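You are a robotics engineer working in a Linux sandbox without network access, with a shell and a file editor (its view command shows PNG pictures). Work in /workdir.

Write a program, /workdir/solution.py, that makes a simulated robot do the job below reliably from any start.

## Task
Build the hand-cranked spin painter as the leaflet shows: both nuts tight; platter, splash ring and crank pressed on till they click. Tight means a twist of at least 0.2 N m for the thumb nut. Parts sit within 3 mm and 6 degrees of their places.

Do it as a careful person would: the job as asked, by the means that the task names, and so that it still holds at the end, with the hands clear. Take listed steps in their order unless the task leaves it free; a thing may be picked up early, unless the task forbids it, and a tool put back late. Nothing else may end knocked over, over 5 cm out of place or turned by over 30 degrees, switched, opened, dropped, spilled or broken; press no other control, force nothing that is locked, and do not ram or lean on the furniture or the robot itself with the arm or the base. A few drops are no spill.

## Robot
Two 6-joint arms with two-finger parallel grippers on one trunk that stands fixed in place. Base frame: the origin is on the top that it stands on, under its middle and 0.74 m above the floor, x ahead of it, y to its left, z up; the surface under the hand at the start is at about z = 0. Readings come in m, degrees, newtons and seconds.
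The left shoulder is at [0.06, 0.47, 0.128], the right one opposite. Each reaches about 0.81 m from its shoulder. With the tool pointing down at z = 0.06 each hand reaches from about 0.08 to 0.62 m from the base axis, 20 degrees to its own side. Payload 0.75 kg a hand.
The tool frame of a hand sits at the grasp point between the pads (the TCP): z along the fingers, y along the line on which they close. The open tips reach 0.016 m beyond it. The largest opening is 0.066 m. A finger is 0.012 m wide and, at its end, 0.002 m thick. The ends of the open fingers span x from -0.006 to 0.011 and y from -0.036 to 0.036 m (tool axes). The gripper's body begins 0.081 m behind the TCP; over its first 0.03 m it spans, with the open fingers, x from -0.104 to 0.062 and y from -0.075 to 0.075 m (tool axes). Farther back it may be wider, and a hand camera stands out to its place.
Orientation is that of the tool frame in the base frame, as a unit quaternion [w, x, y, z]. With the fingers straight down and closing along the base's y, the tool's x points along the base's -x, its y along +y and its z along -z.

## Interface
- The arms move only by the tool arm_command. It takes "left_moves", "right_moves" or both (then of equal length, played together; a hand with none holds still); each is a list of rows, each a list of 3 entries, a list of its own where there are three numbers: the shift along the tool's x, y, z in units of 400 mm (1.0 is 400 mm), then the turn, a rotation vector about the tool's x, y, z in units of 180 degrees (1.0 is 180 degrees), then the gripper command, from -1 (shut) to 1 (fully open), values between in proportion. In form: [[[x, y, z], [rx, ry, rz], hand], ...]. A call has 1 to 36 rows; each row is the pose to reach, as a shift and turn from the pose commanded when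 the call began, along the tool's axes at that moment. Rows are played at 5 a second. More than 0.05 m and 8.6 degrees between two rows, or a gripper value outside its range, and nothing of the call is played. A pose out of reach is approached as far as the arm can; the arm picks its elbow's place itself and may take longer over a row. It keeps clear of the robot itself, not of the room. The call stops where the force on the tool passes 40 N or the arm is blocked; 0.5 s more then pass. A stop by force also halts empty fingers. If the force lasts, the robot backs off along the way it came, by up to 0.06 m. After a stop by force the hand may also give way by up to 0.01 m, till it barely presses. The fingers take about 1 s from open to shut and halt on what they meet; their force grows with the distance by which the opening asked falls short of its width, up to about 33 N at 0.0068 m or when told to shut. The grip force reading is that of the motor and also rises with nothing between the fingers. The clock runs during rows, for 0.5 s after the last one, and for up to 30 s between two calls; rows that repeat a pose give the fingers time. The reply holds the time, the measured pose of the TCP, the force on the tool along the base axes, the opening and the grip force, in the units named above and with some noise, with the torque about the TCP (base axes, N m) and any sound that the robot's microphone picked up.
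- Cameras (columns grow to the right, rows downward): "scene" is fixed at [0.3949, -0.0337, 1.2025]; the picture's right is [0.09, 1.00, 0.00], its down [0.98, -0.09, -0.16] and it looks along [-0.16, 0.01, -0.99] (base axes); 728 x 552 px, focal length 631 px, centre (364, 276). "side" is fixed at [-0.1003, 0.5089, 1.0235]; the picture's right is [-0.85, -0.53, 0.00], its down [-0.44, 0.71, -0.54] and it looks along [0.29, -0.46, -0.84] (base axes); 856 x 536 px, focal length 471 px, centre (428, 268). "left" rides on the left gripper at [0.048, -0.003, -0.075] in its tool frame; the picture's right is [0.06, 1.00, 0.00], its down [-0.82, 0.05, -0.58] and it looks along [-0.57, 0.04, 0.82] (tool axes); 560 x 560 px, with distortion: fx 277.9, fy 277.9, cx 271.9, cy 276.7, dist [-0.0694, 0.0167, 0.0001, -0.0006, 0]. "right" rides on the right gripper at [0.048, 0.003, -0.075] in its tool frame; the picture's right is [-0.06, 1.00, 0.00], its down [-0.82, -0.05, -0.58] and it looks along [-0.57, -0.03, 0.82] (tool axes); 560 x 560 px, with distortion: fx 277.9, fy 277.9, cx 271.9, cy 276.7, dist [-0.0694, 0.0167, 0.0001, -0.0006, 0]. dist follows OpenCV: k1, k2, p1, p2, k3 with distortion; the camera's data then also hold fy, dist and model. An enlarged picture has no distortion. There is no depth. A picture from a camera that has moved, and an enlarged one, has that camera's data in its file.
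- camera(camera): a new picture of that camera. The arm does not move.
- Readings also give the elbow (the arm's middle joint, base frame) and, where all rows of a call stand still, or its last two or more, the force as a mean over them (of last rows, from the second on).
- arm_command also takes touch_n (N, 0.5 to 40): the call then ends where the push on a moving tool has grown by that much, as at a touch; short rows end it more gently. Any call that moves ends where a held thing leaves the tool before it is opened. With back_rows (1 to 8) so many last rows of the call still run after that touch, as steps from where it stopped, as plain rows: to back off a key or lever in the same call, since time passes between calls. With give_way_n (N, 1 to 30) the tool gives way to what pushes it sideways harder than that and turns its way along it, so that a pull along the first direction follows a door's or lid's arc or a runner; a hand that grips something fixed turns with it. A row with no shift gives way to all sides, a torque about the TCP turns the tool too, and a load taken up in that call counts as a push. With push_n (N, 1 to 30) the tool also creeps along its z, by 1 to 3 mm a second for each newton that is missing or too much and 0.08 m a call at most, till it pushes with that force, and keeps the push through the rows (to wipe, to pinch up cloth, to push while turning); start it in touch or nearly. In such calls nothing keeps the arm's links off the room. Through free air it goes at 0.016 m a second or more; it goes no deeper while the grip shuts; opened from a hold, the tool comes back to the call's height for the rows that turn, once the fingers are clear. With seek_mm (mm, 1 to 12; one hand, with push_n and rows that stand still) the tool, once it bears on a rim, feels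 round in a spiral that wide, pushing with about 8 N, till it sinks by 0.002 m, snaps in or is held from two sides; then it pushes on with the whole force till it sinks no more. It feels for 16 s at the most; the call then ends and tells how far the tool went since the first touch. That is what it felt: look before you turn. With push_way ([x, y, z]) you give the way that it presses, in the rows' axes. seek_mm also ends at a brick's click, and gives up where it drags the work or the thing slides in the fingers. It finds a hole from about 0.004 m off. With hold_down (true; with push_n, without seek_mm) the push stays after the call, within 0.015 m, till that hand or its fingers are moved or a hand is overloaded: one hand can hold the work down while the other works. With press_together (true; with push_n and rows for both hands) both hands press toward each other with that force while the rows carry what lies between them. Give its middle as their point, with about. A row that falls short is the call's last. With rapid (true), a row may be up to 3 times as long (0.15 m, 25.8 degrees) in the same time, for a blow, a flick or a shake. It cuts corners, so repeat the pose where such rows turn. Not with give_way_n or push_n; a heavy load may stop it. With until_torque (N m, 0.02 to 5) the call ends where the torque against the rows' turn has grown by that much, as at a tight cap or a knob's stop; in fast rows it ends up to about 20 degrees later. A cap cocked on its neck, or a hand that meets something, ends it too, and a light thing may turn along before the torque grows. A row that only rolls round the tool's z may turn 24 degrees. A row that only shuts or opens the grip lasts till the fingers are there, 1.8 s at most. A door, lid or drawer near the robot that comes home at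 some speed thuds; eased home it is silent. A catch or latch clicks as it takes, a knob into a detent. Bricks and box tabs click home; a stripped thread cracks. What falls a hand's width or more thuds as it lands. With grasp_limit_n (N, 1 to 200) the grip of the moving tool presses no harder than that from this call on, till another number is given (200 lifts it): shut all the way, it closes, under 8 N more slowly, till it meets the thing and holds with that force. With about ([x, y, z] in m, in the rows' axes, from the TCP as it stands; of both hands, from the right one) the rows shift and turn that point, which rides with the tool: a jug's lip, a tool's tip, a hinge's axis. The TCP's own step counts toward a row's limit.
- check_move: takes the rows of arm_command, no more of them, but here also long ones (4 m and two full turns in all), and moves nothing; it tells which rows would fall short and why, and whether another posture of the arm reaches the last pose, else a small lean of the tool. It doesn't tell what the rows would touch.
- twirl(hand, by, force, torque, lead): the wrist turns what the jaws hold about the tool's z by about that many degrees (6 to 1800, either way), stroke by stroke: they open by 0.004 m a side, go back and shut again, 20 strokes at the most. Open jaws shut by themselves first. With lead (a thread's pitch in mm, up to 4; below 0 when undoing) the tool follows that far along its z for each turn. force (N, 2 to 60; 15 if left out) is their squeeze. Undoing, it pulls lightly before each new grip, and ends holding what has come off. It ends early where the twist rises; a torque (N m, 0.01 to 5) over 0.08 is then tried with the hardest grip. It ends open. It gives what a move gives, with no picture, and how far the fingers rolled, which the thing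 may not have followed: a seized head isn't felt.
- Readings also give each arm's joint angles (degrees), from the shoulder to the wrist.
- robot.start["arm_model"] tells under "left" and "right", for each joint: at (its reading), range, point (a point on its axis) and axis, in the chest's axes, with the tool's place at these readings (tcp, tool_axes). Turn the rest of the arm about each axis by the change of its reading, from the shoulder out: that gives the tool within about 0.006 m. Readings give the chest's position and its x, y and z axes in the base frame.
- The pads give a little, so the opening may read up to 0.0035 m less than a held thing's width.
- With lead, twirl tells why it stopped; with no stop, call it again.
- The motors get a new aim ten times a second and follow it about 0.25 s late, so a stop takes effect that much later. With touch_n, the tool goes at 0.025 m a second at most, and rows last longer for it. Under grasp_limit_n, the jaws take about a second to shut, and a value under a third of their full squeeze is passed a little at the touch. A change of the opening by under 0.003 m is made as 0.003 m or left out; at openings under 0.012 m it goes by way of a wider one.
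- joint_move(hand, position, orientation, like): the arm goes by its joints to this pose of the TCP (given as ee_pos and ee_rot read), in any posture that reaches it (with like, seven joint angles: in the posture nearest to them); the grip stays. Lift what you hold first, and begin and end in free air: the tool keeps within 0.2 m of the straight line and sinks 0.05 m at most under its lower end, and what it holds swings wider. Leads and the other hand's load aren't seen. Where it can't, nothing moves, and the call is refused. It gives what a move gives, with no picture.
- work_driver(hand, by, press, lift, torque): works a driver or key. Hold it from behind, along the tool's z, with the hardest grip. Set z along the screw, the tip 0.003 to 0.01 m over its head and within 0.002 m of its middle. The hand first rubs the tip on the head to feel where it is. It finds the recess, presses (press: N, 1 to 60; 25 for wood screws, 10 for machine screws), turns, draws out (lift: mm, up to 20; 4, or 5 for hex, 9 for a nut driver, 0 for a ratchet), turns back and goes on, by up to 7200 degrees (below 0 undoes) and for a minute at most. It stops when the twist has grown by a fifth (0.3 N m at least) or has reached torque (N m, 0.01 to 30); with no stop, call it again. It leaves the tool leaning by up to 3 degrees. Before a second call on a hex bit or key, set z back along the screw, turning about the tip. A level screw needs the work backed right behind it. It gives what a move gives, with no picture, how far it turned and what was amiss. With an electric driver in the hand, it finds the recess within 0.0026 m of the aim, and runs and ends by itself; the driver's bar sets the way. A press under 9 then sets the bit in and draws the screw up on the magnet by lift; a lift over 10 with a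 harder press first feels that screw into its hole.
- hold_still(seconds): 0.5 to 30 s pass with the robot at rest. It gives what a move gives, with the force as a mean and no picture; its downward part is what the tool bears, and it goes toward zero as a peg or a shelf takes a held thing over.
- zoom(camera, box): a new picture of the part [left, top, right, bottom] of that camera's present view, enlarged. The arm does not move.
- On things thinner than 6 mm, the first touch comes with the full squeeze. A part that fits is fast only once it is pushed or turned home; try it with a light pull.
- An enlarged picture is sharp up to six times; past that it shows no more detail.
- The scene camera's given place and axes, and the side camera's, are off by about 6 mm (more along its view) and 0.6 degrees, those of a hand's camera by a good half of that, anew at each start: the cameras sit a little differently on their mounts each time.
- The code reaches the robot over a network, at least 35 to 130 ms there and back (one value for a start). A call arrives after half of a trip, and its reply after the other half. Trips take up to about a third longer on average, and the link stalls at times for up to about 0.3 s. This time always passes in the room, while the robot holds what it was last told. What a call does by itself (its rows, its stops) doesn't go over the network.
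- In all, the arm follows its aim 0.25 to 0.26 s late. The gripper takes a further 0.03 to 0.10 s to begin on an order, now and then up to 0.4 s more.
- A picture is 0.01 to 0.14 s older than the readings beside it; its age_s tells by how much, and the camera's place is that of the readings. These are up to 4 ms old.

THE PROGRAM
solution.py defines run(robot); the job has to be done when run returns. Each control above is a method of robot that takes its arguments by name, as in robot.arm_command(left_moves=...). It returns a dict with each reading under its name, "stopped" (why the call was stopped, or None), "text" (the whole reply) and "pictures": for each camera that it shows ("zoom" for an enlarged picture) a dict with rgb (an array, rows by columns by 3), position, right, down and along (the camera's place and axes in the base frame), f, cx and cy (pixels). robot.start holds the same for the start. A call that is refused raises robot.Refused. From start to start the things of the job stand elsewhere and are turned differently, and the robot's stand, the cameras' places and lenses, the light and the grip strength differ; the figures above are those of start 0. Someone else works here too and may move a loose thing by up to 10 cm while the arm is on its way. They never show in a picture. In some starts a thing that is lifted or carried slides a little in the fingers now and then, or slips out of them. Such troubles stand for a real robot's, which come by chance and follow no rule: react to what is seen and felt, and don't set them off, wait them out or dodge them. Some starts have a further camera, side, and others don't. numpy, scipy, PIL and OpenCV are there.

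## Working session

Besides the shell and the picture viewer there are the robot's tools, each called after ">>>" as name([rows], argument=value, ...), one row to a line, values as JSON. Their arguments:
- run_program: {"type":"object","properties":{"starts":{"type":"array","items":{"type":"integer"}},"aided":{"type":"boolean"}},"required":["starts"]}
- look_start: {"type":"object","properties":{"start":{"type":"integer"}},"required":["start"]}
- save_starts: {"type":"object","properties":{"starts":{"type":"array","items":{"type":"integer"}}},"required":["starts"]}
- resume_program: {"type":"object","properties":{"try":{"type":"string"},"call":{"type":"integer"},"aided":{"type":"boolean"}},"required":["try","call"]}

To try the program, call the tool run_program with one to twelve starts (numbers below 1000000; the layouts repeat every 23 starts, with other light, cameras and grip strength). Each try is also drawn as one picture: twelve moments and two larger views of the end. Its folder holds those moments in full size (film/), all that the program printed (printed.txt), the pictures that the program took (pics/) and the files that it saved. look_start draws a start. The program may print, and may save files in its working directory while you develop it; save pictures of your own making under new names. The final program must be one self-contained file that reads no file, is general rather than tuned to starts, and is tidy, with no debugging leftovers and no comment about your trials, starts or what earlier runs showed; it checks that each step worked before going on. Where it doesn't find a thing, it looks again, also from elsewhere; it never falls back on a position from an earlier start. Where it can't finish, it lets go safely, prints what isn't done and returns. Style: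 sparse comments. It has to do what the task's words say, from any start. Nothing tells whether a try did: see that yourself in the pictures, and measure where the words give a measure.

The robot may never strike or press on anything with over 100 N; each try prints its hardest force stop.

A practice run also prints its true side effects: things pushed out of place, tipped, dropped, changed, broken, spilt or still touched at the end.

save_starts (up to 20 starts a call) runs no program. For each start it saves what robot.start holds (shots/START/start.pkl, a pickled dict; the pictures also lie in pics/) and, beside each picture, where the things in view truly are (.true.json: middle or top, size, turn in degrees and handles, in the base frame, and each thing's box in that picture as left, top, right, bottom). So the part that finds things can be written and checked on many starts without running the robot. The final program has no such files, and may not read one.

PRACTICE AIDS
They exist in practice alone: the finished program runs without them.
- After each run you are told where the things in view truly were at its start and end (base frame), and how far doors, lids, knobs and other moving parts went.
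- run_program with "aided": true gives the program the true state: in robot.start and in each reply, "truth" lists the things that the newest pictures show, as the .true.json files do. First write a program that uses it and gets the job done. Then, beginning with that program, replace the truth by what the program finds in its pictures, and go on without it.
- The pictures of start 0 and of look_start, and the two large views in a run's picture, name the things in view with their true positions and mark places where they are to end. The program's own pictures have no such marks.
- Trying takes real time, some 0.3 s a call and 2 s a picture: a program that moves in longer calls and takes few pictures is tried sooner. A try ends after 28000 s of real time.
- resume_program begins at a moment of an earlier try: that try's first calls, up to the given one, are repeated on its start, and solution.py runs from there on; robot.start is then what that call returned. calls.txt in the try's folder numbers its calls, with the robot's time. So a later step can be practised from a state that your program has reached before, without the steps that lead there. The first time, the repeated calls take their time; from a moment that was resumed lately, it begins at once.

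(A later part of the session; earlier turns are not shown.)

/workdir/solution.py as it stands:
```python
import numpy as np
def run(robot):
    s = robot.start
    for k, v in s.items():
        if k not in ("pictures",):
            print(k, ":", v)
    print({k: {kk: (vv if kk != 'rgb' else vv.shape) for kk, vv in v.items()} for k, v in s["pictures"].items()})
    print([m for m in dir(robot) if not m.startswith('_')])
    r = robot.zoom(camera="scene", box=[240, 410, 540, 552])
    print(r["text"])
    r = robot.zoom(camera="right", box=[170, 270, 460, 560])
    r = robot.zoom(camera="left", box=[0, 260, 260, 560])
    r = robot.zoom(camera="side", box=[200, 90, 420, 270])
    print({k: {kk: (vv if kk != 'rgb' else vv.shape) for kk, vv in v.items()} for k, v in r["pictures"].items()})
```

View /workdir/v/s0.png

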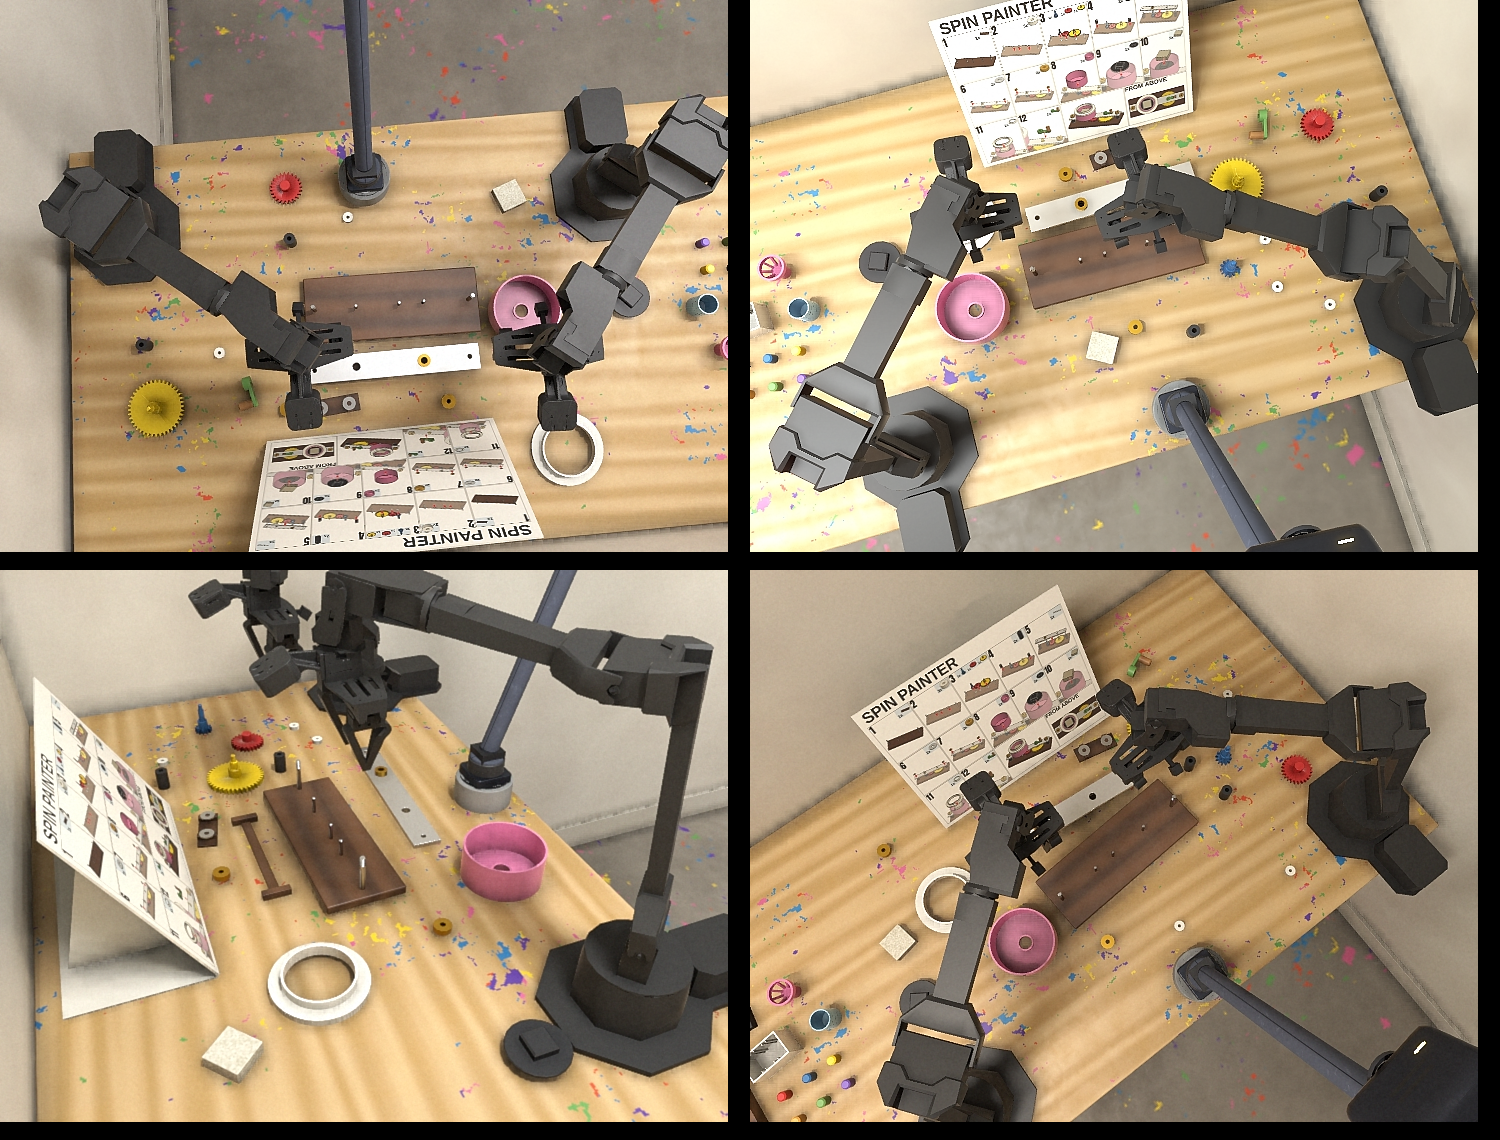

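View /workdir/v/s1.png

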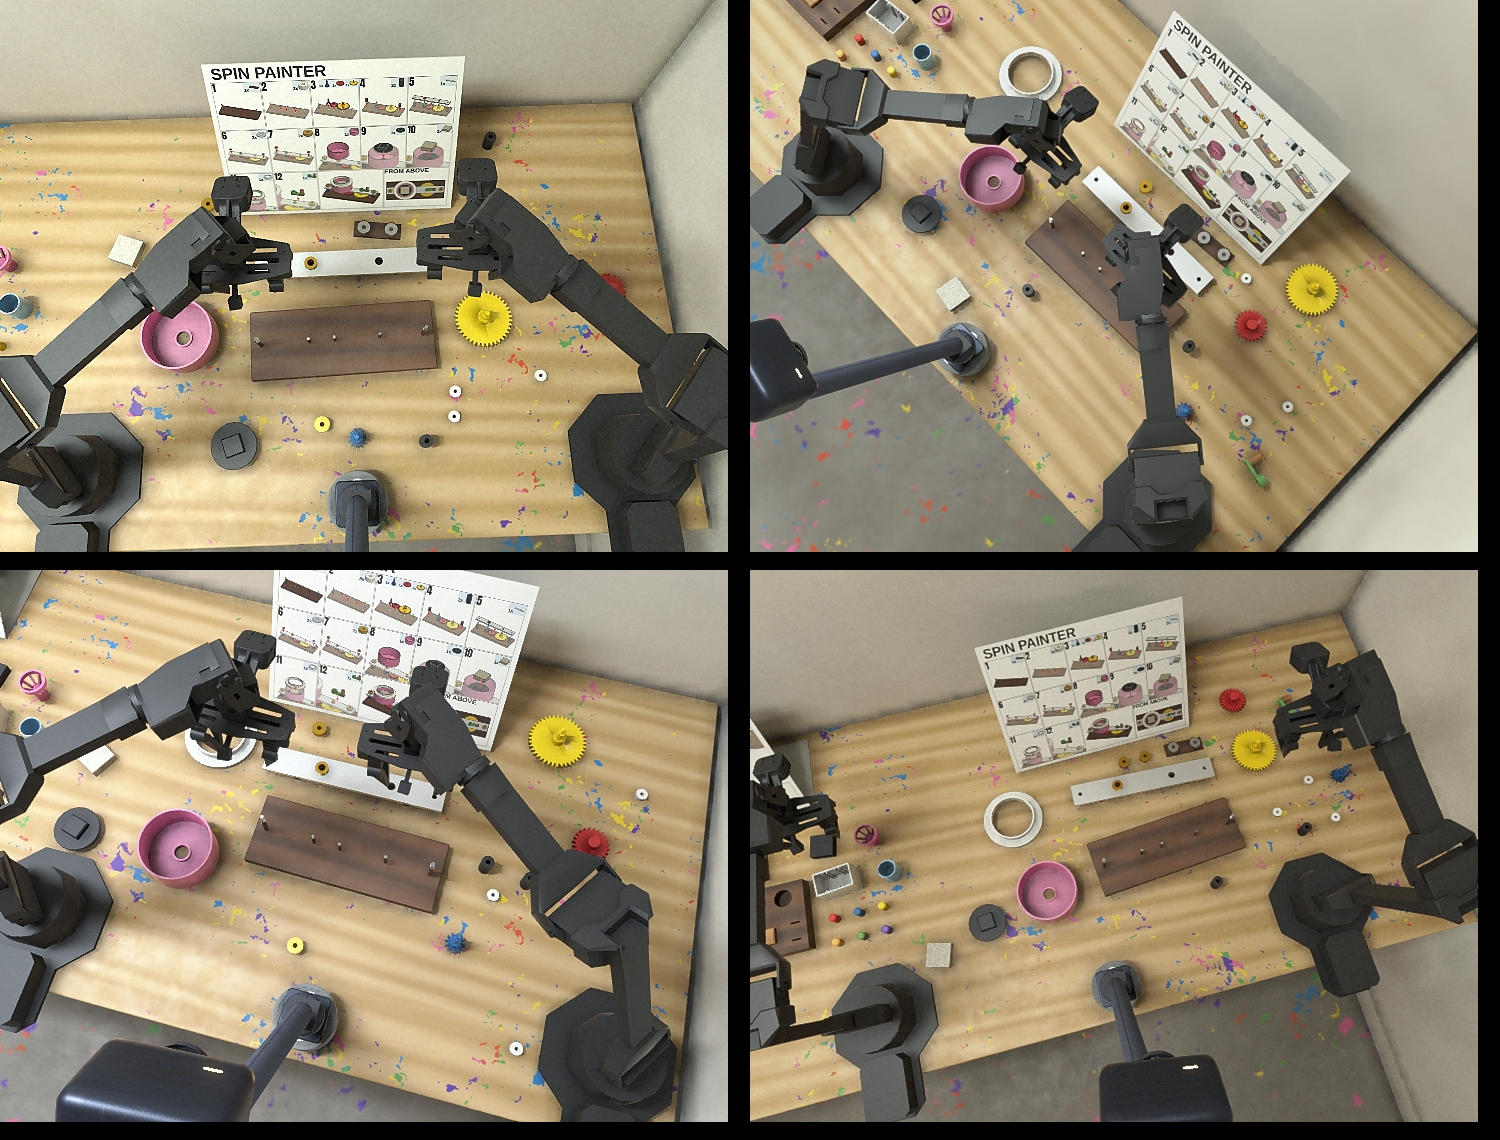

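View /workdir/v/s2.png

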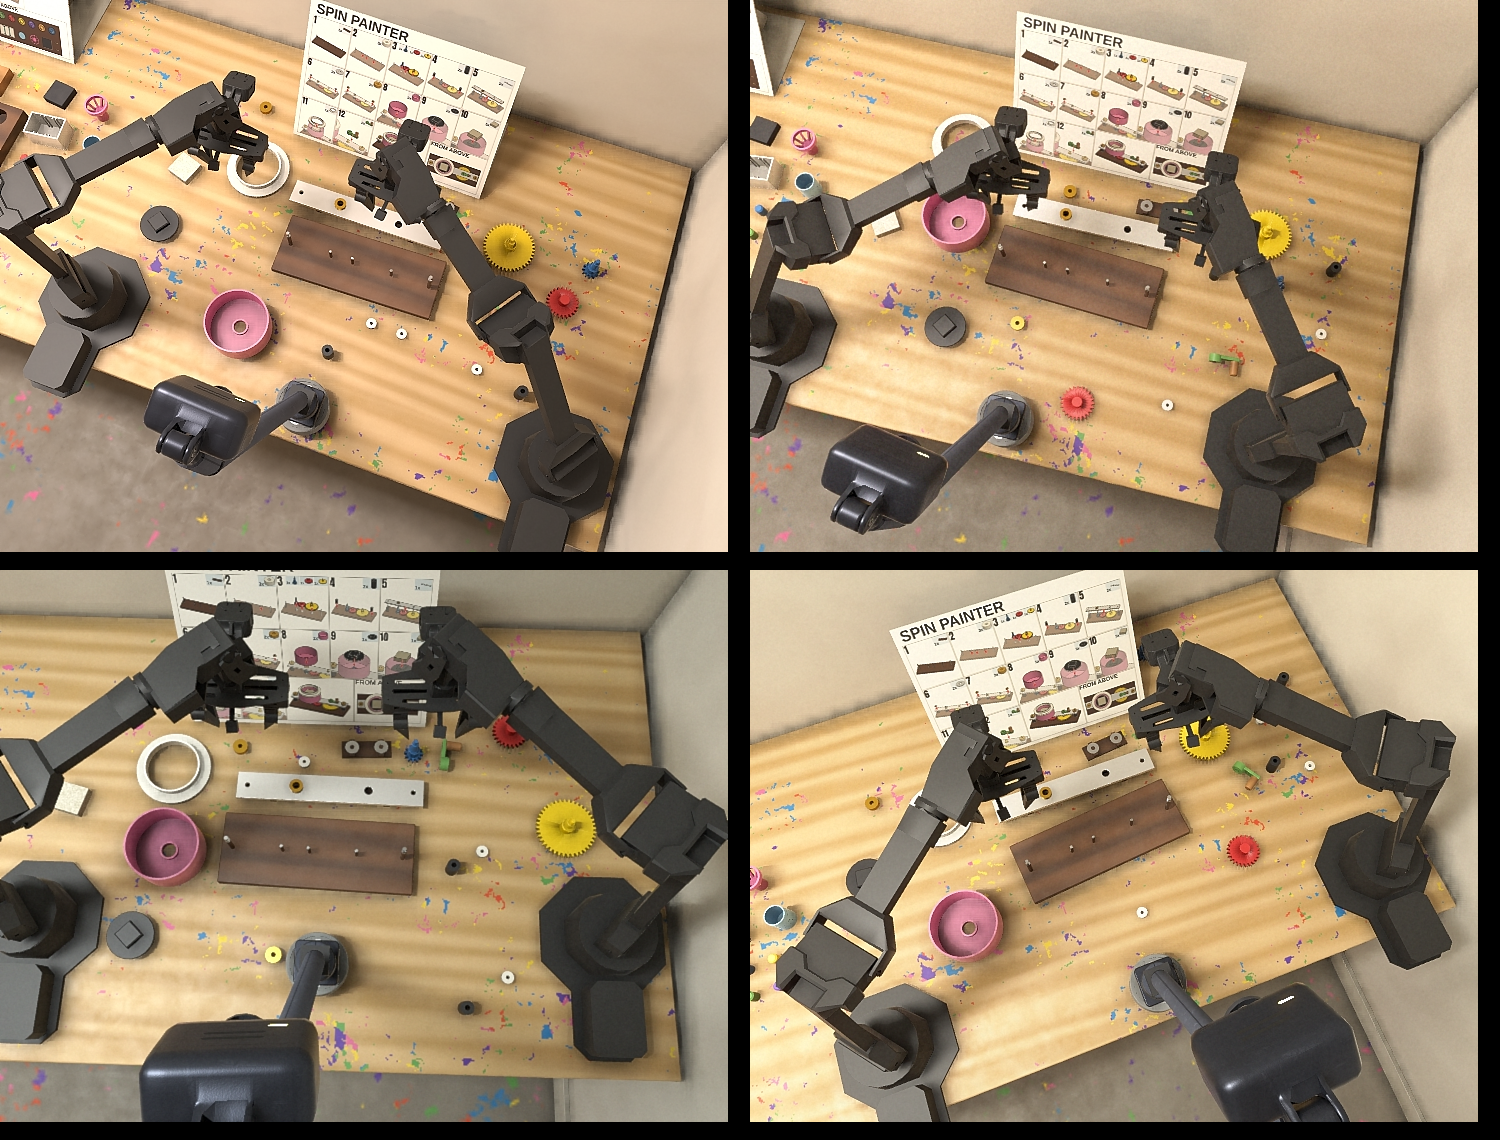

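```bash
cd /workdir; python3 -c "
import json,glob,collections
D=collections.defaultdict(list)
for i in range(12):
    seen={}
    for f in glob.glob(f'shots/{i}/pics/*.true.json'):
        for t in json.load(open(f))['things']:
            seen[(t['name'],tuple(t['centre']))]=t
    for t in seen.values(): D[t['name']].append((i,t))
for n,l in D.items():
    print(n, l[0][1]['size'], [k for k in l[0][1] if k not in ('name','centre','size','yaw','tilt','foot_top_z','box')])
    print('   ', '; '.join(f\"{i}:{t['centre'][0]:.3f},{t['centre'][1]:.3f},{t['centre'][2]:.3f} y{t['yaw']:.0f}\"+(f\" t{t['tilt']}\" if t['tilt'] else '') for i,t in l))
"
python3 -c "
import pickle
for i in range(12):
    s=pickle.load(open(f'/workdir/shots/{i}/start.pkl','rb'))
    p=s['pictures']['side']
    print(i,p['position'],p['along'],p['f'],p['rgb'].shape, s['arm_model']['left']['point'][0], s['arm_model']['right']['point'][0])
"
```

```text
spinner base [0.33, 0.125, 0.076] []
    0:0.251,0.030,0.038 y-91; 1:0.304,0.041,0.038 y-91; 2:0.297,0.025,0.038 y-89; 3:0.286,-0.021,0.038 y-86; 4:0.274,0.019,0.038 y-88; 5:0.297,-0.089,0.038 y-89; 6:0.282,0.009,0.038 y-92; 7:0.263,-0.184,0.038 y-85; 8:0.301,-0.001,0.038 y-88; 9:0.298,-0.055,0.038 y-93; 10:0.189,0.010,0.038 y-92; 11:0.293,0.002,0.038 y-85
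axle collar [0.02, 0.02, 0.008] []
    0:0.311,-0.302,0.004 y-151; 0:0.070,-0.038,0.004 y64; 0:0.166,-0.306,0.004 y166; 1:0.163,-0.239,0.004 y23; 1:0.256,-0.245,0.004 y-104; 1:0.105,-0.321,0.004 y96; 2:0.209,-0.299,0.004 y65; 2:0.235,-0.372,0.004 y-33; 2:0.510,-0.325,0.004 y-143; 3:0.095,-0.028,0.004 y-151; 3:0.048,-0.274,0.004 y37; 3:0.424,-0.422,0.004 y44; 4:0.198,-0.331,0.004 y-39; 4:0.176,-0.177,0.004 y-29; 4:0.133,-0.172,0.004 y82; 5:0.496,-0.288,0.004 y1; 5:0.370,-0.518,0.004 y38; 5:0.294,-0.480,0.004 y55; 6:0.039,-0.330,0.004 y96; 6:0.273,-0.247,0.004 y27; 6:0.521,-0.466,0.004 y-157; 7:0.232,-0.571,0.004 y21; 7:0.277,-0.449,0.004 y79; 7:0.333,-0.544,0.004 y-92; 8:0.182,-0.285,0.004 y-173; 8:0.199,-0.126,0.004 y129; 8:0.199,-0.064,0.004 y72; 9:0.096,-0.285,0.004 y-24; 9:0.432,-0.290,0.004 y-60; 9:0.296,-0.544,0.004 y125; 10:0.358,0.042,0.004 y95; 10:-0.010,-0.311,0.004 y-70; 10:0.202,-0.273,0.004 y-163; 11:0.132,-0.023,0.004 y-166; 11:0.293,-0.450,0.004 y138; 11:0.424,-0.401,0.004 y165
large gear [0.104, 0.104, 0.052] []
    0:0.402,-0.424,0.026 y-46; 1:0.373,-0.226,0.026 y-90; 2:0.393,-0.219,0.026 y-90; 3:0.464,-0.244,0.026 y6; 4:0.306,-0.239,0.026 y-79; 5:0.573,-0.395,0.026 y167; 6:0.587,-0.304,0.026 y134; 7:0.435,-0.447,0.026 y144; 8:0.443,-0.272,0.026 y-89; 9:0.471,-0.404,0.026 y-92; 10:0.248,-0.419,0.026 y-8; 11:0.428,-0.276,0.026 y176
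medium gear [0.064, 0.064, 0.026] []
    0:0.000,-0.155,0.013 y2; 1:0.446,-0.415,0.013 y97; 2:0.341,-0.340,0.013 y-40; 3:0.203,-0.428,0.013 y-153; 4:0.350,-0.475,0.013 y-99; 5:0.433,-0.360,0.013 y2; 6:0.404,-0.393,0.013 y0; 7:0.573,-0.440,0.013 y-52; 8:0.367,-0.404,0.013 y62; 9:0.061,-0.120,0.013 y102; 10:0.429,-0.328,0.013 y41; 11:0.176,-0.250,0.013 y-180
small gear [0.034, 0.034, 0.06] []
    0:0.180,-0.247,0.030 y178; 1:0.221,-0.163,0.030 y21; 2:0.412,-0.427,0.030 y-13; 3:0.317,-0.322,0.030 y-19; 4:0.103,-0.002,0.030 y-9; 5:0.222,-0.383,0.030 y-179; 6:0.178,-0.202,0.030 y-93; 7:0.326,-0.615,0.030 y-58; 8:0.451,-0.440,0.030 y66; 9:0.373,-0.443,0.030 y-154; 10:0.380,-0.153,0.030 y25; 11:0.659,-0.233,0.030 y9
bridge plate [0.326, 0.048, 0.017] []
    0:0.360,0.020,0.020 y-90; 1:0.411,0.012,0.020 y-89; 2:0.143,-0.071,0.009 y87; 3:0.414,0.018,0.020 y-94; 4:0.418,0.014,0.020 y-89; 5:0.425,-0.079,0.020 y-90; 6:0.418,0.033,0.020 y-90; 7:0.421,-0.174,0.020 y-92; 8:0.410,0.020,0.020 y-90; 9:0.414,-0.068,0.020 y-90; 10:0.304,-0.007,0.020 y-91; 11:0.418,0.011,0.020 y-90
long spacer [0.022, 0.022, 0.035] []
    0:0.109,-0.153,0.018 y59; 0:0.285,-0.439,0.018 y59; 1:0.126,-0.062,0.018 y134; 1:0.280,-0.475,0.018 y134; 2:0.520,-0.242,0.018 y147; 2:0.307,-0.221,0.018 y155; 3:0.252,-0.271,0.018 y84; 3:0.345,-0.252,0.018 y57; 4:0.660,-0.281,0.018 y45; 4:0.093,-0.119,0.018 y-71; 5:0.315,-0.303,0.018 y-36; 5:0.169,-0.004,0.018 y155; 6:0.318,-0.224,0.018 y-164; 6:0.309,-0.298,0.018 y-129; 7:0.220,-0.489,0.018 y67; 7:0.154,-0.264,0.018 y117; 8:0.114,-0.006,0.018 y-1; 8:0.164,-0.375,0.018 y156; 9:0.366,-0.322,0.018 y143; 9:0.426,-0.545,0.018 y-67; 10:0.170,-0.220,0.018 y-68; 10:-0.061,-0.240,0.018 y116; 11:0.318,-0.377,0.018 y42; 11:0.486,-0.476,0.018 y106
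washer [0.024, 0.024, 0.002] []
    0:0.425,-0.066,0.014 y-85; 0:0.430,-0.118,0.014 y-85; 1:0.492,0.010,0.014 y-86; 1:0.496,-0.041,0.014 y-86; 2:0.479,-0.052,0.014 y-103; 2:0.467,-0.103,0.014 y-103; 3:0.503,-0.095,0.014 y-101; 3:0.493,-0.146,0.014 y-101; 4:0.489,-0.027,0.014 y-97; 4:0.483,-0.079,0.014 y-97; 5:0.494,-0.172,0.014 y-86; 5:0.498,-0.224,0.014 y-86; 6:0.488,-0.113,0.014 y-79; 6:0.498,-0.164,0.014 y-79; 7:0.487,-0.266,0.014 y-91; 7:0.486,-0.318,0.014 y-91; 8:0.491,-0.079,0.014 y-99; 8:0.482,-0.130,0.014 y-99; 9:0.474,-0.160,0.014 y-89; 9:0.475,-0.212,0.014 y-89; 10:0.386,-0.042,0.014 y-88; 10:0.388,-0.094,0.014 y-88; 11:0.481,-0.052,0.014 y-84; 11:0.486,-0.104,0.014 y-84
splash tub [0.124, 0.124, 0.056] []
    0:0.283,0.274,0.028 y-90; 1:0.272,0.311,0.028 y-90; 2:0.077,0.198,0.028 y11; 3:0.249,0.232,0.028 y-90; 4:0.288,0.306,0.028 y-83; 5:0.274,0.212,0.028 y-77; 6:0.212,0.284,0.028 y-107; 7:0.223,0.090,0.028 y176; 8:0.105,0.175,0.028 y-170; 9:0.355,0.199,0.028 y-3; 10:0.187,0.265,0.028 y-87; 11:0.217,0.290,0.028 y-67
small blank canvas [0.05, 0.05, 0.018] []
    0:0.057,0.279,0.009 y-160; 1:0.142,0.104,0.009 y60; 2:0.533,0.376,0.009 y131; 3:0.398,0.429,0.009 y12; 4:0.459,0.420,0.009 y-21; 5:0.060,0.097,0.009 y172; 6:0.343,0.493,0.009 y-29; 7:0.155,0.341,0.009 y76; 8:0.383,0.418,0.009 y72; 9:0.322,0.342,0.009 y-144; 10:0.275,0.446,0.009 y-105; 11:0.239,0.554,0.009 y179
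thumb nut [0.027, 0.027, 0.013] []
    0:0.426,-0.181,0.007 y162; 0:0.438,0.118,0.007 y62; 1:0.480,0.084,0.007 y-100; 1:0.162,0.036,0.007 y-52; 2:0.215,0.276,0.007 y-123; 2:0.477,0.051,0.007 y28; 3:0.572,0.355,0.007 y76; 3:0.155,0.103,0.007 y-72; 4:0.549,0.271,0.007 y31; 4:0.128,0.058,0.007 y-80; 5:0.487,-0.013,0.007 y151; 5:0.384,0.141,0.007 y98; 6:0.106,0.050,0.007 y-9; 6:0.500,0.121,0.007 y31; 7:0.481,-0.145,0.007 y90; 7:0.483,-0.196,0.007 y-16; 8:0.481,0.015,0.007 y-50; 8:0.576,0.314,0.007 y-98; 9:0.182,0.029,0.007 y49; 9:0.470,-0.002,0.007 y-1; 10:0.015,0.074,0.007 y-95; 10:0.383,0.158,0.007 y-109; 11:0.499,0.071,0.007 y-55; 11:0.525,0.399,0.007 y-11
0 [-0.1003  0.5089  1.0235] [ 0.2857 -0.4612 -0.8401] 470.9 (536, 856, 3) [0.06, 0.47, -0.048] [0.06, -0.47, -0.048]
1 [-0.3667  0.8838  1.0541] [ 0.443  -0.6063 -0.6604] 736.3 (536, 856, 3) [0.06, 0.47, -0.048] [0.06, -0.47, -0.048]
2 [-0.6663  0.9903  0.5217] [ 0.7045 -0.6443 -0.2975] 736.3 (536, 856, 3) [0.06, 0.47, -0.048] [0.06, -0.47, -0.048]
3 [-0.5204  0.883   1.4188] [ 0.456  -0.4869 -0.745 ] 736.3 (536, 856, 3) [0.06, 0.47, -0.048] [0.06, -0.47, -0.048]
4 [-0.2425  0.5374  1.211 ] [ 0.4286 -0.4013 -0.8095] 693.1 (536, 856, 3) [0.06, 0.47, -0.048] [0.06, -0.47, -0.048]
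5 [-0.1033 -0.5596  0.9307] [ 0.3725  0.3951 -0.8397] 607.3 (536, 856, 3) [0.06, 0.47, -0.048] [0.06, -0.47, -0.048]
6 [0.5768 0.8175 0.7368] [-0.2549 -0.7011 -0.666 ] 548.7 (536, 856, 3) [0.06, 0.47, -0.048] [0.06, -0.47, -0.048]
7 [-0.221   0.6201  1.2604] [ 0.3966 -0.4403 -0.8055] 697.8 (536, 856, 3) [0.06, 0.47, -0.048] [0.06, -0.47, -0.048]
8 [-0.2317  0.5008  0.9103] [ 0.4832 -0.4669 -0.7406] 628.6 (536, 856, 3) [0.06, 0.47, -0.048] [0.06, -0.47, -0.048]
9 [-0.1741  0.6067  1.1777] [ 0.3742 -0.4969 -0.783 ] 714.4 (536, 856, 3) [0.06, 0.47, -0.048] [0.06, -0.47, -0.048]
10 [-0.2336  0.4967  0.8773] [ 0.3682 -0.4541 -0.8113] 583.5 (536, 856, 3) [0.06, 0.47, -0.048] [0.06, -0.47, -0.048]
11 [-0.2119  0.8546  1.1645] [ 0.3205 -0.5189 -0.7925] 736.3 (536, 856, 3) [0.06, 0.47, -0.048] [0.06, -0.47, -0.048]
```

```bash
cd /workdir; mkdir -p dev; cat > dev/base0.py <<'EOF'
import numpy as np, cv2, time, pickle
from scipy.spatial.transform import Rotation as Rot
np.set_printoptions(precision=4, suppress=True, linewidth=200)
DOWN = np.diag([-1.0, 1.0, -1.0])
def Rz(a): return Rot.from_euler('z', a, degrees=True).as_matrix()
def Ry(a): return Rot.from_euler('y', a, degrees=True).as_matrix()
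def Rx(a): return Rot.from_euler('x', a, degrees=True).as_matrix()
def q2R(q): return Rot.from_quat([q[1], q[2], q[3], q[0]]).as_matrix()
def R2q(R):
    x, y, z, w = Rot.from_matrix(R).as_quat(); return [float(w), float(x), float(y), float(z)]
def rv(R): return np.degrees(Rot.from_matrix(R).as_rotvec())
LOG = []
def log(kind, args, r):
    LOG.append((kind, args, {k: ({c: {a: b for a, b in p.items() if a != 'rgb'} for c, p in v.items()} if k == 'pictures' else v) for k, v in r.items()}))
def dump(): pickle.dump(LOG, open('log.pkl', 'wb'))
class Arm:
    def __init__(s, robot, side):
        s.robot, s.side = robot, side
        s.take(robot.start); s.cp, s.cR = s.p.copy(), s.R.copy(); s.g = 1.0
    def take(s, r):
        s.r = r
        s.p = np.array(r[s.side + '_ee_pos']); s.R = q2R(r[s.side + '_ee_rot'])
        s.f = np.array(r[s.side + '_force']); s.w = r[s.side + '_grip_width']; s.q = np.array(r[s.side + '_joint angles'])
    def show(s, tag=''):
        print(f"{tag} t={s.r['time']:.1f} cmd {s.cp*1000} err {(s.p-s.cp)*1000} rot {rv(s.R@s.cR.T).round(2)} F {s.f} w {s.w} q {s.q} {s.r['stopped'] or ''} {list(s.r.get('pictures',{}))}")
    def jmove(s, p, R):
        r = s.robot.joint_move(hand=s.side, position=[float(x) for x in p], orientation=R2q(R))
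        s.take(r); s.cp, s.cR = np.array(p, float), R.copy(); log('jmove', (s.side, s.cp, s.cR), r); return r
    def go(s, p, R=None, g=None, step=0.04, hold=0, **kw):
        R = s.cR if R is None else R
        g = s.g if g is None else g
        d = s.cR.T @ (np.array(p) - s.cp); w = rv(s.cR.T @ R)
        n = max(1, int(np.ceil(max(np.linalg.norm(d) / step, np.linalg.norm(w) / 8))))
        rows = [[(d * min(i + 1, n) / n / 0.4).tolist(), (w * min(i + 1, n) / n / 180).tolist(), float(g)] for i in range(n + hold)]
        r = s.robot.arm_command(**{s.side + '_moves': rows}, **kw)
        s.take(r); s.cp, s.cR, s.g = np.array(p, float), R.copy(), g; log('go', (s.side, s.cp, s.cR, kw), r); return r
    def pic(s):
        r = s.robot.camera(camera=s.side); log('camera', s.side, r); return r['pictures'][s.side]
    def zoom(s, box):
        r = s.robot.zoom(camera=s.side, box=[int(b) for b in box]); log('zoom', (s.side, box), r); return r['pictures']['zoom']
CAM = np.array([0.048, 0, -0.075]); ALONG = np.array([-0.57, 0, 0.82])
def view_pose(target, R, dist):
    return np.array(target) - R @ (CAM + ALONG * dist)
EOF
cat > dev/e1.py <<'EOF'
def run(robot):
    t0 = time.time()
    R = Arm(robot, 'right'); L = Arm(robot, 'left')
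    R.show('start')
    r = R.go(R.cp + [0, 0, 0.0]); R.show('still'); print(r['text'])
    r = R.jmove([0.33, -0.2, 0.2], DOWN); R.show('jm'); print(r['text'], time.time() - t0)
    for tgt, yaw, pitch, dist, z in [((0.402, -0.424, 0.026), 0, 20, 0.19, 100), ((0.375, -0.26, 0.01), 0, 0, 0.16, 70), ((0.18, -0.247, 0.03), 60, 20, 0.18, 70), ((0.0, -0.155, 0.013), 90, 10, 0.16, 80), ((0.43, -0.12, 0.014), 20, 0, 0.16, 110), ((0.25, -0.1, 0.04), 60, 15, 0.2, 100)]:
        Rm = Rz(yaw) @ Ry(-pitch) @ DOWN
        p = view_pose(tgt, Rm, dist)
        R.go([R.cp[0], R.cp[1], 0.2])
        R.go([p[0], p[1], 0.2], Rm)
        R.go(p); R.show('view')
        R.pic(); R.zoom([272 - z, 277 - z, 272 + z, 277 + z])
        print(time.time() - t0)
    for tgt, yaw, pitch, dist, z in [((0.283, 0.274, 0.028), -30, 0, 0.22, 110), ((0.27, 0.45, 0.01), 0, 10, 0.18, 90), ((0.53, 0.33, 0.01), -20, 20, 0.2, 110), ((0.057, 0.279, 0.009), -90, 10, 0.16, 80)]:
        Rm = Rz(yaw) @ Ry(-pitch) @ DOWN
        p = view_pose(tgt, Rm, dist)
        L.go([L.cp[0], L.cp[1], 0.2])
        L.go([p[0], p[1], 0.2], Rm)
        L.go(p); L.show('view')
        L.pic(); L.zoom([272 - z, 277 - z, 272 + z, 277 + z])
        print(time.time() - t0)
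    dump()
EOF
cat dev/base0.py dev/e1.py > solution.py
```

```text
(no output)
```

>>> run_program(starts=[0], aided=true)

```text
start 0: the program ran to its end; ended at 48 s after 52 calls; force stops 1, the hardest at 58 N; side effects: none; picture: runs/003_start0/film.png
truly, at the start (base frame, m): spinner base middle [0.251, 0.03, 0.038], turned -91.0 degrees; axle collar middle [0.311, -0.302, 0.004], turned -151.0 degrees; axle collar middle [0.07, -0.038, 0.004], turned 64.0 degrees; axle collar middle [0.166, -0.306, 0.004], turned 166.0 degrees; large gear middle [0.402, -0.424, 0.026], turned -46.0 degrees; medium gear middle [0.0, -0.155, 0.013], turned 2.0 degrees; small gear middle [0.18, -0.247, 0.03], turned 178.0 degrees; bridge plate middle [0.36, 0.02, 0.02], turned -90.0 degrees; long spacer middle [0.109, -0.153, 0.018], turned 59.0 degrees; washer middle [0.425, -0.066, 0.014], turned -85.0 degrees; long spacer middle [0.285, -0.439, 0.018], turned 59.0 degrees; washer middle [0.43, -0.118, 0.014], turned -85.0 degrees; splash tub middle [0.283, 0.274, 0.028], turned -90.0 degrees; small blank canvas middle [0.057, 0.279, 0.009], turned -160.0 degrees; thumb nut middle [0.426, -0.181, 0.007], turned 162.0 degrees; thumb nut middle [0.438, 0.118, 0.007], turned 62.0 degrees
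truly, at the end (base frame, m): spinner base middle [0.251, 0.03, 0.038], turned -91.0 degrees; axle collar middle [0.311, -0.302, 0.004], turned -151.0 degrees; axle collar middle [0.07, -0.038, 0.004], turned 64.0 degrees; axle collar middle [0.166, -0.306, 0.004], turned 166.0 degrees; large gear middle [0.402, -0.424, 0.026], turned -46.0 degrees; medium gear middle [0.0, -0.155, 0.013], turned 2.0 degrees; small gear middle [0.18, -0.247, 0.03], turned 178.0 degrees; bridge plate middle [0.36, 0.02, 0.02], turned -90.0 degrees; long spacer middle [0.109, -0.153, 0.018], turned 59.0 degrees; washer middle [0.425, -0.066, 0.014], turned -85.0 degrees; long spacer middle [0.285, -0.439, 0.018], turned 59.0 degrees; washer middle [0.43, -0.118, 0.014], turned -85.0 degrees; splash tub middle [0.283, 0.274, 0.028], turned -90.0 degrees; small blank canvas middle [0.057, 0.279, 0.009], turned -160.0 degrees; thumb nut middle [0.426, -0.181, 0.007], turned 162.0 degrees; thumb nut middle [0.438, 0.118, 0.007], turned 62.0 degrees
.1903]
right_ee_rot: [-0.011, 0.002, 1.0, -0.011]
right_force: [3.9, 4.6, 1.2]
right_ft_torque: [-0.06, 0.03, -0.07]
right_grip_width: 0.0661
right_grasp_force: 0.1
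right_joint angles: [45.2, 6.1, 0.0, 89.6, 0.0, 86.0, 45.3]
right_elbow: [0.1241, -0.4051, 0.42]
chest position: [0.0001, 0.0001, 0.1283]
chest axes: [[1.0, 0.0, 0.0], [0.0, 1.0, 0.0], [0.0, 0.0, 1.0]] 1.236020565032959
view t=5.8 cmd [ 317.7013 -424.       81.3033] err [-0.1013 -0.6     0.4967] rot [-0.15  0.42  0.21] F [ 0.3 -0.6  2.4] w 0.0661 q [ 13.4 -22.3   0.  144.2  -7.   39.3  17.8]  []
5.049099922180176
view t=10.1 cmd [ 331.8 -260.    66.2] err [-0.4 -3.1 -0.1] rot [-0.23  0.23  0.23] F [0.4 0.4 0.3] w 0.0661 q [ 37.3   5.1   0.  116.1   0.   59.1  37. ]  []
8.657154560089111
view t=14.7 cmd [ 141.9311 -312.9373   79.5474] err [84.4689 20.5373  1.5526] rot [ -6.35  10.1  -32.57] F [ 1.2 -0.2  1.4] w 0.0661 q [ 47.4 -19.8   0.  140.2  -0.9  50.8  21. ]  []
12.466469764709473
view t=19.3 cmd [  -0.     -207.3027   60.8446] err [160.5     77.4027   4.2554] rot [ -6.24   9.83 -33.02] F [0.  1.6 1.4] w 0.0661 q [ 69.6   5.6   0.  116.2   8.5  55.5   8.7]  []
16.63775897026062
view t=25.1 cmd [ 389.4053 -134.7753   70.2   ] err [ 135.8947 -129.4247   -4.3   ] rot [ -2.54   8.39 -29.96] F [-7.1 -4.  -2.2] w 0.0661 q [22.6 41.   0.  59.   3.1 88.2 32.3] stopped in row 4 (right hand): the force on the tool passed its limit at 58 N (the readings are from after the stop); the commanded pose is now the measured one []
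21.698856592178345
view t=29.9 cmd [ 206.607  -175.1589  108.8853] err [149.193  -31.9411  14.8147] rot [ -2.07   7.43 -30.06] F [0.2 0.9 2.2] w 0.0661 q [ 40.5   4.5   0.  105.3   2.4  61.4  10.1]  []
25.478307485580444
view t=33.4 cmd [215.9696 312.7    133.4   ] err [ 2.9304 -0.1     5.3   ] rot [-0.26 -0.52  0.09] F [ 0.3 -0.1  2. ] w 0.0661 q [ 44.9 -23.5   0.  130.6  -0.2  72.3  15.1]  []
28.711456298828125
view t=37.5 cmd [203.6226 450.      72.0159] err [ 1.0774 -0.9     3.3841] rot [-0.73 -0.91  0.4 ] F [0.7 2.1 2.1] w 0.0661 q [ 10.  -45.1   0.  156.7  -1.5  57.6  11. ]  []
32.272496938705444
view t=42.4 cmd [443.1165 361.623   71.0593] err [4.7835 0.577  6.7407] rot [-0.4  -0.38  0.65] F [1.1 0.2 2.1] w 0.0661 q [ 14.6   3.6   0.  118.3   3.2  37.7  -7. ]  []
36.559569358825684
view t=48.0 cmd [ 57.     331.3027  56.8446] err [ 3.2    -7.7027  6.4554] rot [-1.77 -0.54  0.29] F [-1.8 -2.8  9.6] w 0.0661 q [ 91.  -44.2   0.  159.   -0.9  53.5   1.7]  []
40.972482681274414
```

```bash
cd /workdir; head -30 runs/003_start0/printed.txt; python3 -c "
import pickle
L=pickle.load(open('runs/003_start0/log.pkl','rb'))
for i,(k,a,r) in enumerate(L):
    if k in('go','jmove'):
        t=r['text'].split('\n')
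        ex=[x for x in t if not x.startswith(('left_','right_','chest','time'))]
        if ex or r['stopped']: print(i,k,a[1],r['stopped'],ex)
print(L[3][2].keys()); print(L[5][2].keys()); print(L[5][2]['text'],L[5][2]['pictures']); print(L[6][2]['pictures']); print(L[6][2].get('truth'))
"; ls runs/003_start0/pics
```

```text
start t=0.0 cmd [ 330.7 -119.7  223.1] err [0. 0. 0.] rot [0. 0. 0.] F [-0.5 -0.1 -0.5] w 0.0661 q [52.3 17.7  0.  67.1  0.  96.4 51.9]  ['scene', 'right', 'left', 'side']
still t=0.8 cmd [ 330.7 -119.7  223.1] err [-0.6 -0.7  0.2] rot [-0.12  0.11 -0.  ] F [-2.2 -2.4 -0.9] w 0.0661 q [52.3 17.7  0.  67.1  0.  96.6 51.9]  []
time: 0.8
left_ee_pos: [0.3534, 0.223, 0.2239]
left_ee_rot: [-0.008, 0.001, 1.0, 0.007]
left_force: [-0.1, 0.1, -0.3]
left_mean force: [-0.7, 0.55, -0.09]
left_ft_torque: [-0.05, -0.03, -0.03]
left_grip_width: 0.0661
left_grasp_force: 0.1
left_joint angles: [40.1, 5.5, 0.0, 84.0, 0.0, 91.8, 39.9]
left_elbow: [0.127, 0.413, 0.421]
right_ee_pos: [0.3301, -0.1204, 0.2233]
right_ee_rot: [-0.007, -0.004, 1.0, -0.01]
right_force: [-2.2, -2.4, -0.9]
right_mean force: [-0.85, -0.98, -0.95]
right_ft_torque: [0.03, -0.05, -0.01]
right_grip_width: 0.0661
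right_grasp_force: 0.1
right_joint angles: [52.3, 17.7, 0.0, 67.1, 0.0, 96.6, 51.9]
right_elbow: [0.1497, -0.3529, 0.3958]
right joints allow a turn about the tool's z of: [120.0, -220.0]
chest position: [0.0001, 0.0001, 0.1283]
chest axes: [[1.0, 0.0, 0.0], [0.0, 1.0, 0.0], [0.0, 0.0, 1.0]]
jm t=2.1 cmd [ 330. -200.  200.] err [ 0.3  1.8 -9.7] rot [-1.26  1.26 -0.23] F [3.9 4.6 1.2] w 0.0661 q [45.2  6.1  0.  89.6  0.  86.  45.3]  []
time: 2.1
left_ee_pos: [0.3534, 0.223, 0.2239]
left_ee_rot: [-0.008, 0.001, 1.0, 0.007]
left_force: [-0.5, 0.4, -0.5]
left_ft_torque: [-0.06, -0.03, -0.03]
0 go [ 0.3307 -0.1197  0.2231] None ["right joints allow a turn about the tool's z of: [120.0, -220.0]"]
2 go [ 0.33 -0.2   0.2 ] None ["right joints allow a turn about the tool's z of: [130.0, -220.0]"]
3 go [ 0.31770131 -0.424       0.2       ] None ["right joints allow a turn about the tool's z of: [160.0, -190.0]"]
4 go [ 0.31770131 -0.424       0.08130335] None ["right joints allow a turn about the tool's z of: [150.0, -190.0]"]
7 go [ 0.31770131 -0.424       0.2       ] None ["right joints allow a turn about the tool's z of: [160.0, -190.0]"]
8 go [ 0.3318 -0.26    0.2   ] None ["right joints allow a turn about the tool's z of: [130.0, -210.0]"]
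9 go [ 0.3318 -0.26    0.0662] None ["right joints allow a turn about the tool's z of: [130.0, -210.0]"]
12 go [ 0.3318 -0.26    0.2   ] None ["right joints allow a turn about the tool's z of: [130.0, -210.0]"]
13 go [ 0.14193106 -0.31293734  0.2       ] stopped in row 6 (right hand): the arm was blocked (upper arm on something outside); the commanded pose is now the measured one ["right joints allow a turn about the tool's z of: [150.0, -190.0]", 'the right upper arm leant on something, up to 64 N', 'hardest press of base, trunk or arm so far: 53 N', 'stops so far: 1', 'stopped in row 6 (right hand): the arm was blocked (upper arm on something outside); the commanded pose is now the measured one']
14 go [ 0.14193106 -0.31293734  0.07954738] None ["right joints allow a turn about the tool's z of: [150.0, -190.0]", 'the right upper arm leant on something, up to 8 N', 'hardest press of base, trunk or arm so far: 53 N', 'stops so far: 1']
17 go [ 0.14193106 -0.31293734  0.2       ] None ["right joints allow a turn about the tool's z of: [150.0, -190.0]", 'hardest press of base, trunk or arm so far: 53 N', 'stops so far: 1']
18 go [-1.16135374e-17 -2.07302723e-01  2.00000000e-01] None ["right joints allow a turn about the tool's z of: [160.0, -180.0]", 'hardest press of base, trunk or arm so far: 53 N', 'stops so far: 1']
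19 go [-1.16135374e-17 -2.07302723e-01  6.08445944e-02] None ["right joints allow a turn about the tool's z of: [160.0, -180.0]", 'hardest press of base, trunk or arm so far: 53 N', 'stops so far: 1']
22 go [-1.16135374e-17 -2.07302723e-01  2.00000000e-01] None ["right joints allow a turn about the tool's z of: [160.0, -180.0]", 'hardest press of base, trunk or arm so far: 53 N', 'stops so far: 1']
23 go [ 0.38940528 -0.13477527  0.2       ] None ["right joints allow a turn about the tool's z of: [140.0, -210.0]", 'hardest press of base, trunk or arm so far: 53 N', 'stops so far: 1']
24 go [ 0.38940528 -0.13477527  0.0702    ] stopped in row 4 (right hand): the force on the tool passed its limit at 58 N (the readings are from after the stop); the commanded pose is now the measured one ["right joints allow a turn about the tool's z of: [140.0, -200.0]", 'hardest press of base, trunk or arm so far: 53 N', 'stops so far: 2, the hardest at 58 N', 'stopped in row 4 (right hand): the force on the tool passed its limit at 58 N (the readings are from after the stop); the commanded pose is now the measured one']
27 go [ 0.38940528 -0.13477527  0.2       ] None ['right hand out of reach, approached as far as the arm can: row 4 (row 4: the arm is stretched; short by 0.016 m and 0.0 degrees)', "right joints allow a turn about the tool's z of: [140.0, -210.0]", 'hardest press of base, trunk or arm so far: 53 N', 'stops so far: 2, the hardest at 58 N']
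28 go [ 0.206607   -0.17515888  0.2       ] None ["right joints allow a turn about the tool's z of: [160.0, -180.0]", 'hardest press of base, trunk or arm so far: 53 N', 'stops so far: 2, the hardest at 58 N']
29 go [ 0.206607   -0.17515888  0.10888534] None ["right joints allow a turn about the tool's z of: [160.0, -180.0]", 'hardest press of base, trunk or arm so far: 53 N', 'stops so far: 2, the hardest at 58 N']
32 go [0.3531 0.2229 0.2   ] None ["left joints allow a turn about the tool's z of: [210.0, -130.0]", 'hardest press of base, trunk or arm so far: 53 N', 'stops so far: 2, the hardest at 58 N']
33 go [0.21596963 0.3127     0.2       ] None ["left joints allow a turn about the tool's z of: [190.0, -160.0]", 'hardest press of base, trunk or arm so far: 53 N', 'stops so far: 2, the hardest at 58 N']
34 go [0.21596963 0.3127     0.1334    ] None ["left joints allow a turn about the tool's z of: [190.0, -160.0]", 'hardest press of base, trunk or arm so far: 53 N', 'stops so far: 2, the hardest at 58 N']
37 go [0.21596963 0.3127     0.2       ] None ["left joints allow a turn about the tool's z of: [190.0, -160.0]", 'hardest press of base, trunk or arm so far: 53 N', 'stops so far: 2, the hardest at 58 N']
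38 go [0.20362264 0.45       0.2       ] None ["left joints allow a turn about the tool's z of: [180.0, -160.0]", 'hardest press of base, trunk or arm so far: 53 N', 'stops so far: 2, the hardest at 58 N']
39 go [0.20362264 0.45       0.07201585] None ["left joints allow a turn about the tool's z of: [30.0, -20.0]", 'hardest press of base, trunk or arm so far: 53 N', 'stops so far: 2, the hardest at 58 N']
42 go [0.20362264 0.45       0.2       ] None ["left joints allow a turn about the tool's z of: [180.0, -160.0]", 'hardest press of base, trunk or arm so far: 53 N', 'stops so far: 2, the hardest at 58 N']
43 go [0.44311648 0.36162301 0.2       ] None ["left joints allow a turn about the tool's z of: [170.0, -180.0]", 'hardest press of base, trunk or arm so far: 53 N', 'stops so far: 2, the hardest at 58 N']
44 go [0.44311648 0.36162301 0.07105931] None ["left joints allow a turn about the tool's z of: [160.0, -180.0]", 'hardest press of base, trunk or arm so far: 53 N', 'stops so far: 2, the hardest at 58 N']
47 go [0.44311648 0.36162301 0.2       ] None ["left joints allow a turn about the tool's z of: [170.0, -180.0]", 'hardest press of base, trunk or arm so far: 53 N', 'stops so far: 2, the hardest at 58 N']
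48 go [0.057      0.33130272 0.2       ] None ["left joints allow a turn about the tool's z of: [170.0, -170.0]", 'hardest press of base, trunk or arm so far: 53 N', 'stops so far: 2, the hardest at 58 N']
49 go [0.057      0.33130272 0.05684459] None ["left joints allow a turn about the tool's z of: [10.0, -20.0]", 'hardest press of base, trunk or arm so far: 53 N', 'stops so far: 2, the hardest at 58 N']
dict_keys(['stopped', 'text', 'time', 'left_ee_pos', 'left_ee_rot', 'left_force', 'left_ft_torque', 'left_grip_width', 'left_grasp_force', 'left_joint angles', 'left_elbow', 'right_ee_pos', 'right_ee_rot', 'right_force', 'right_ft_torque', 'right_grip_width', 'right_grasp_force', 'right_joint angles', 'right_elbow', "right joints allow a turn about the tool's z of", 'chest position', 'chest axes', 'truth', 'pictures'])
dict_keys(['stopped', 'text', 'taken', 'truth', 'pictures'])
taken {'right': {'position': array([ 0.2464, -0.4219,  0.1357]), 'right': array([0.0545, 0.9983, 0.0205]), 'down': array([ 0.5768, -0.0482,  0.8155]), 'along': array([ 0.8151, -0.0326, -0.5785]), 'f': 277.9, 'cx': 271.9, 'cy': 276.7, 'fy': 277.9, 'dist': array([-0.0694,  0.0167,  0.0001, -0.0006,  0.    ]), 'model': 'radial', 'age_s': 0.028}}
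{'zoom': {'position': array([ 0.2464, -0.422 ,  0.1354]), 'right': array([0.0544, 0.9983, 0.0205]), 'down': array([ 0.5767, -0.0481,  0.8156]), 'along': array([ 0.8152, -0.0325, -0.5784]), 'f': 764.4, 'cx': 279.4, 'cy': 279.0, 'age_s': 0.041}}
[{'name': 'spinner base', 'centre': [0.251, 0.03, 0.038], 'size': [0.33, 0.125, 0.076], 'yaw': -91.0, 'tilt': 0, 'foot_top_z': [0.0, 0.076]}, {'name': 'axle collar', 'centre': [0.311, -0.302, 0.004], 'size': [0.02, 0.02, 0.008], 'yaw': -151.0, 'tilt': 0, 'foot_top_z': [0.0, 0.008]}, {'name': 'axle collar', 'centre': [0.07, -0.038, 0.004], 'size': [0.02, 0.02, 0.008], 'yaw': 64.0, 'tilt': 0, 'foot_top_z': [0.0, 0.008]}, {'name': 'axle collar', 'centre': [0.166, -0.306, 0.004], 'size': [0.02, 0.02, 0.008], 'yaw': 166.0, 'tilt': 0, 'foot_top_z': [0.0, 0.008]}, {'name': 'large gear', 'centre': [0.402, -0.424, 0.026], 'size': [0.104, 0.104, 0.052], 'yaw': -46.0, 'tilt': 0, 'foot_top_z': [0.0, 0.052]}, {'name': 'medium gear', 'centre': [0.0, -0.155, 0.013], 'size': [0.064, 0.064, 0.026], 'yaw': 2.0, 'tilt': 0, 'foot_top_z': [0.0, 0.026]}, {'name': 'small gear', 'centre': [0.18, -0.247, 0.03], 'size': [0.034, 0.034, 0.06], 'yaw': 178.0, 'tilt': 0, 'foot_top_z': [0.0, 0.06]}, {'name': 'bridge plate', 'centre': [0.36, 0.02, 0.02], 'size': [0.326, 0.048, 0.017], 'yaw': -90.0, 'tilt': 0, 'foot_top_z': [0.012, 0.029]}, {'name': 'long spacer', 'centre': [0.109, -0.153, 0.018], 'size': [0.022, 0.022, 0.035], 'yaw': 59.0, 'tilt': 0, 'foot_top_z': [0.0, 0.035]}, {'name': 'washer', 'centre': [0.425, -0.066, 0.014], 'size': [0.024, 0.024, 0.002], 'yaw': -85.0, 'tilt': 0, 'foot_top_z': [0.013, 0.015]}, {'name': 'long spacer', 'centre': [0.285, -0.439, 0.018], 'size': [0.022, 0.022, 0.035], 'yaw': 59.0, 'tilt': 0, 'foot_top_z': [0.0, 0.035]}, {'name':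 'washer', 'centre': [0.43, -0.118, 0.014], 'size': [0.024, 0.024, 0.002], 'yaw': -85.0, 'tilt': 0, 'foot_top_z': [0.013, 0.015]}, {'name': 'splash tub', 'centre': [0.283, 0.274, 0.028], 'size': [0.124, 0.124, 0.056], 'yaw': -90.0, 'tilt': 0, 'foot_top_z': [0.0, 0.056]}, {'name': 'small blank canvas', 'centre': [0.057, 0.279, 0.009], 'size': [0.05, 0.05, 0.018], 'yaw': -160.0, 'tilt': 0, 'foot_top_z': [0.0, 0.018]}, {'name': 'thumb nut', 'centre': [0.426, -0.181, 0.007], 'size': [0.027, 0.027, 0.013], 'yaw': 162.0, 'tilt': 0, 'foot_top_z': [0.0, 0.013]}, {'name': 'thumb nut', 'centre': [0.438, 0.118, 0.007], 'size': [0.027, 0.027, 0.013], 'yaw': 62.0, 'tilt': 0, 'foot_top_z': [0.0, 0.013]}]
000_left.json
000_left.png
000_right.json
000_right.png
000_scene.json
000_scene.png
000_side.json
000_side.png
007_right.json
007_right.png
008_zoom.json
008_zoom.png
012_right.json
012_right.png
013_zoom.json
013_zoom.png
018_right.json
018_right.png
019_zoom.json
019_zoom.png
024_right.json
024_right.png
025_zoom.json
025_zoom.png
030_right.json
030_right.png
031_zoom.json
031_zoom.png
036_right.json
036_right.png
037_zoom.json
037_zoom.png
041_left.json
041_left.png
042_zoom.json
042_zoom.png
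047_left.json
047_left.png
048_zoom.json
048_zoom.png
053_left.json
053_left.png
054_zoom.json
054_zoom.png
059_left.json
059_left.png
060_zoom.json
060_zoom.png
```

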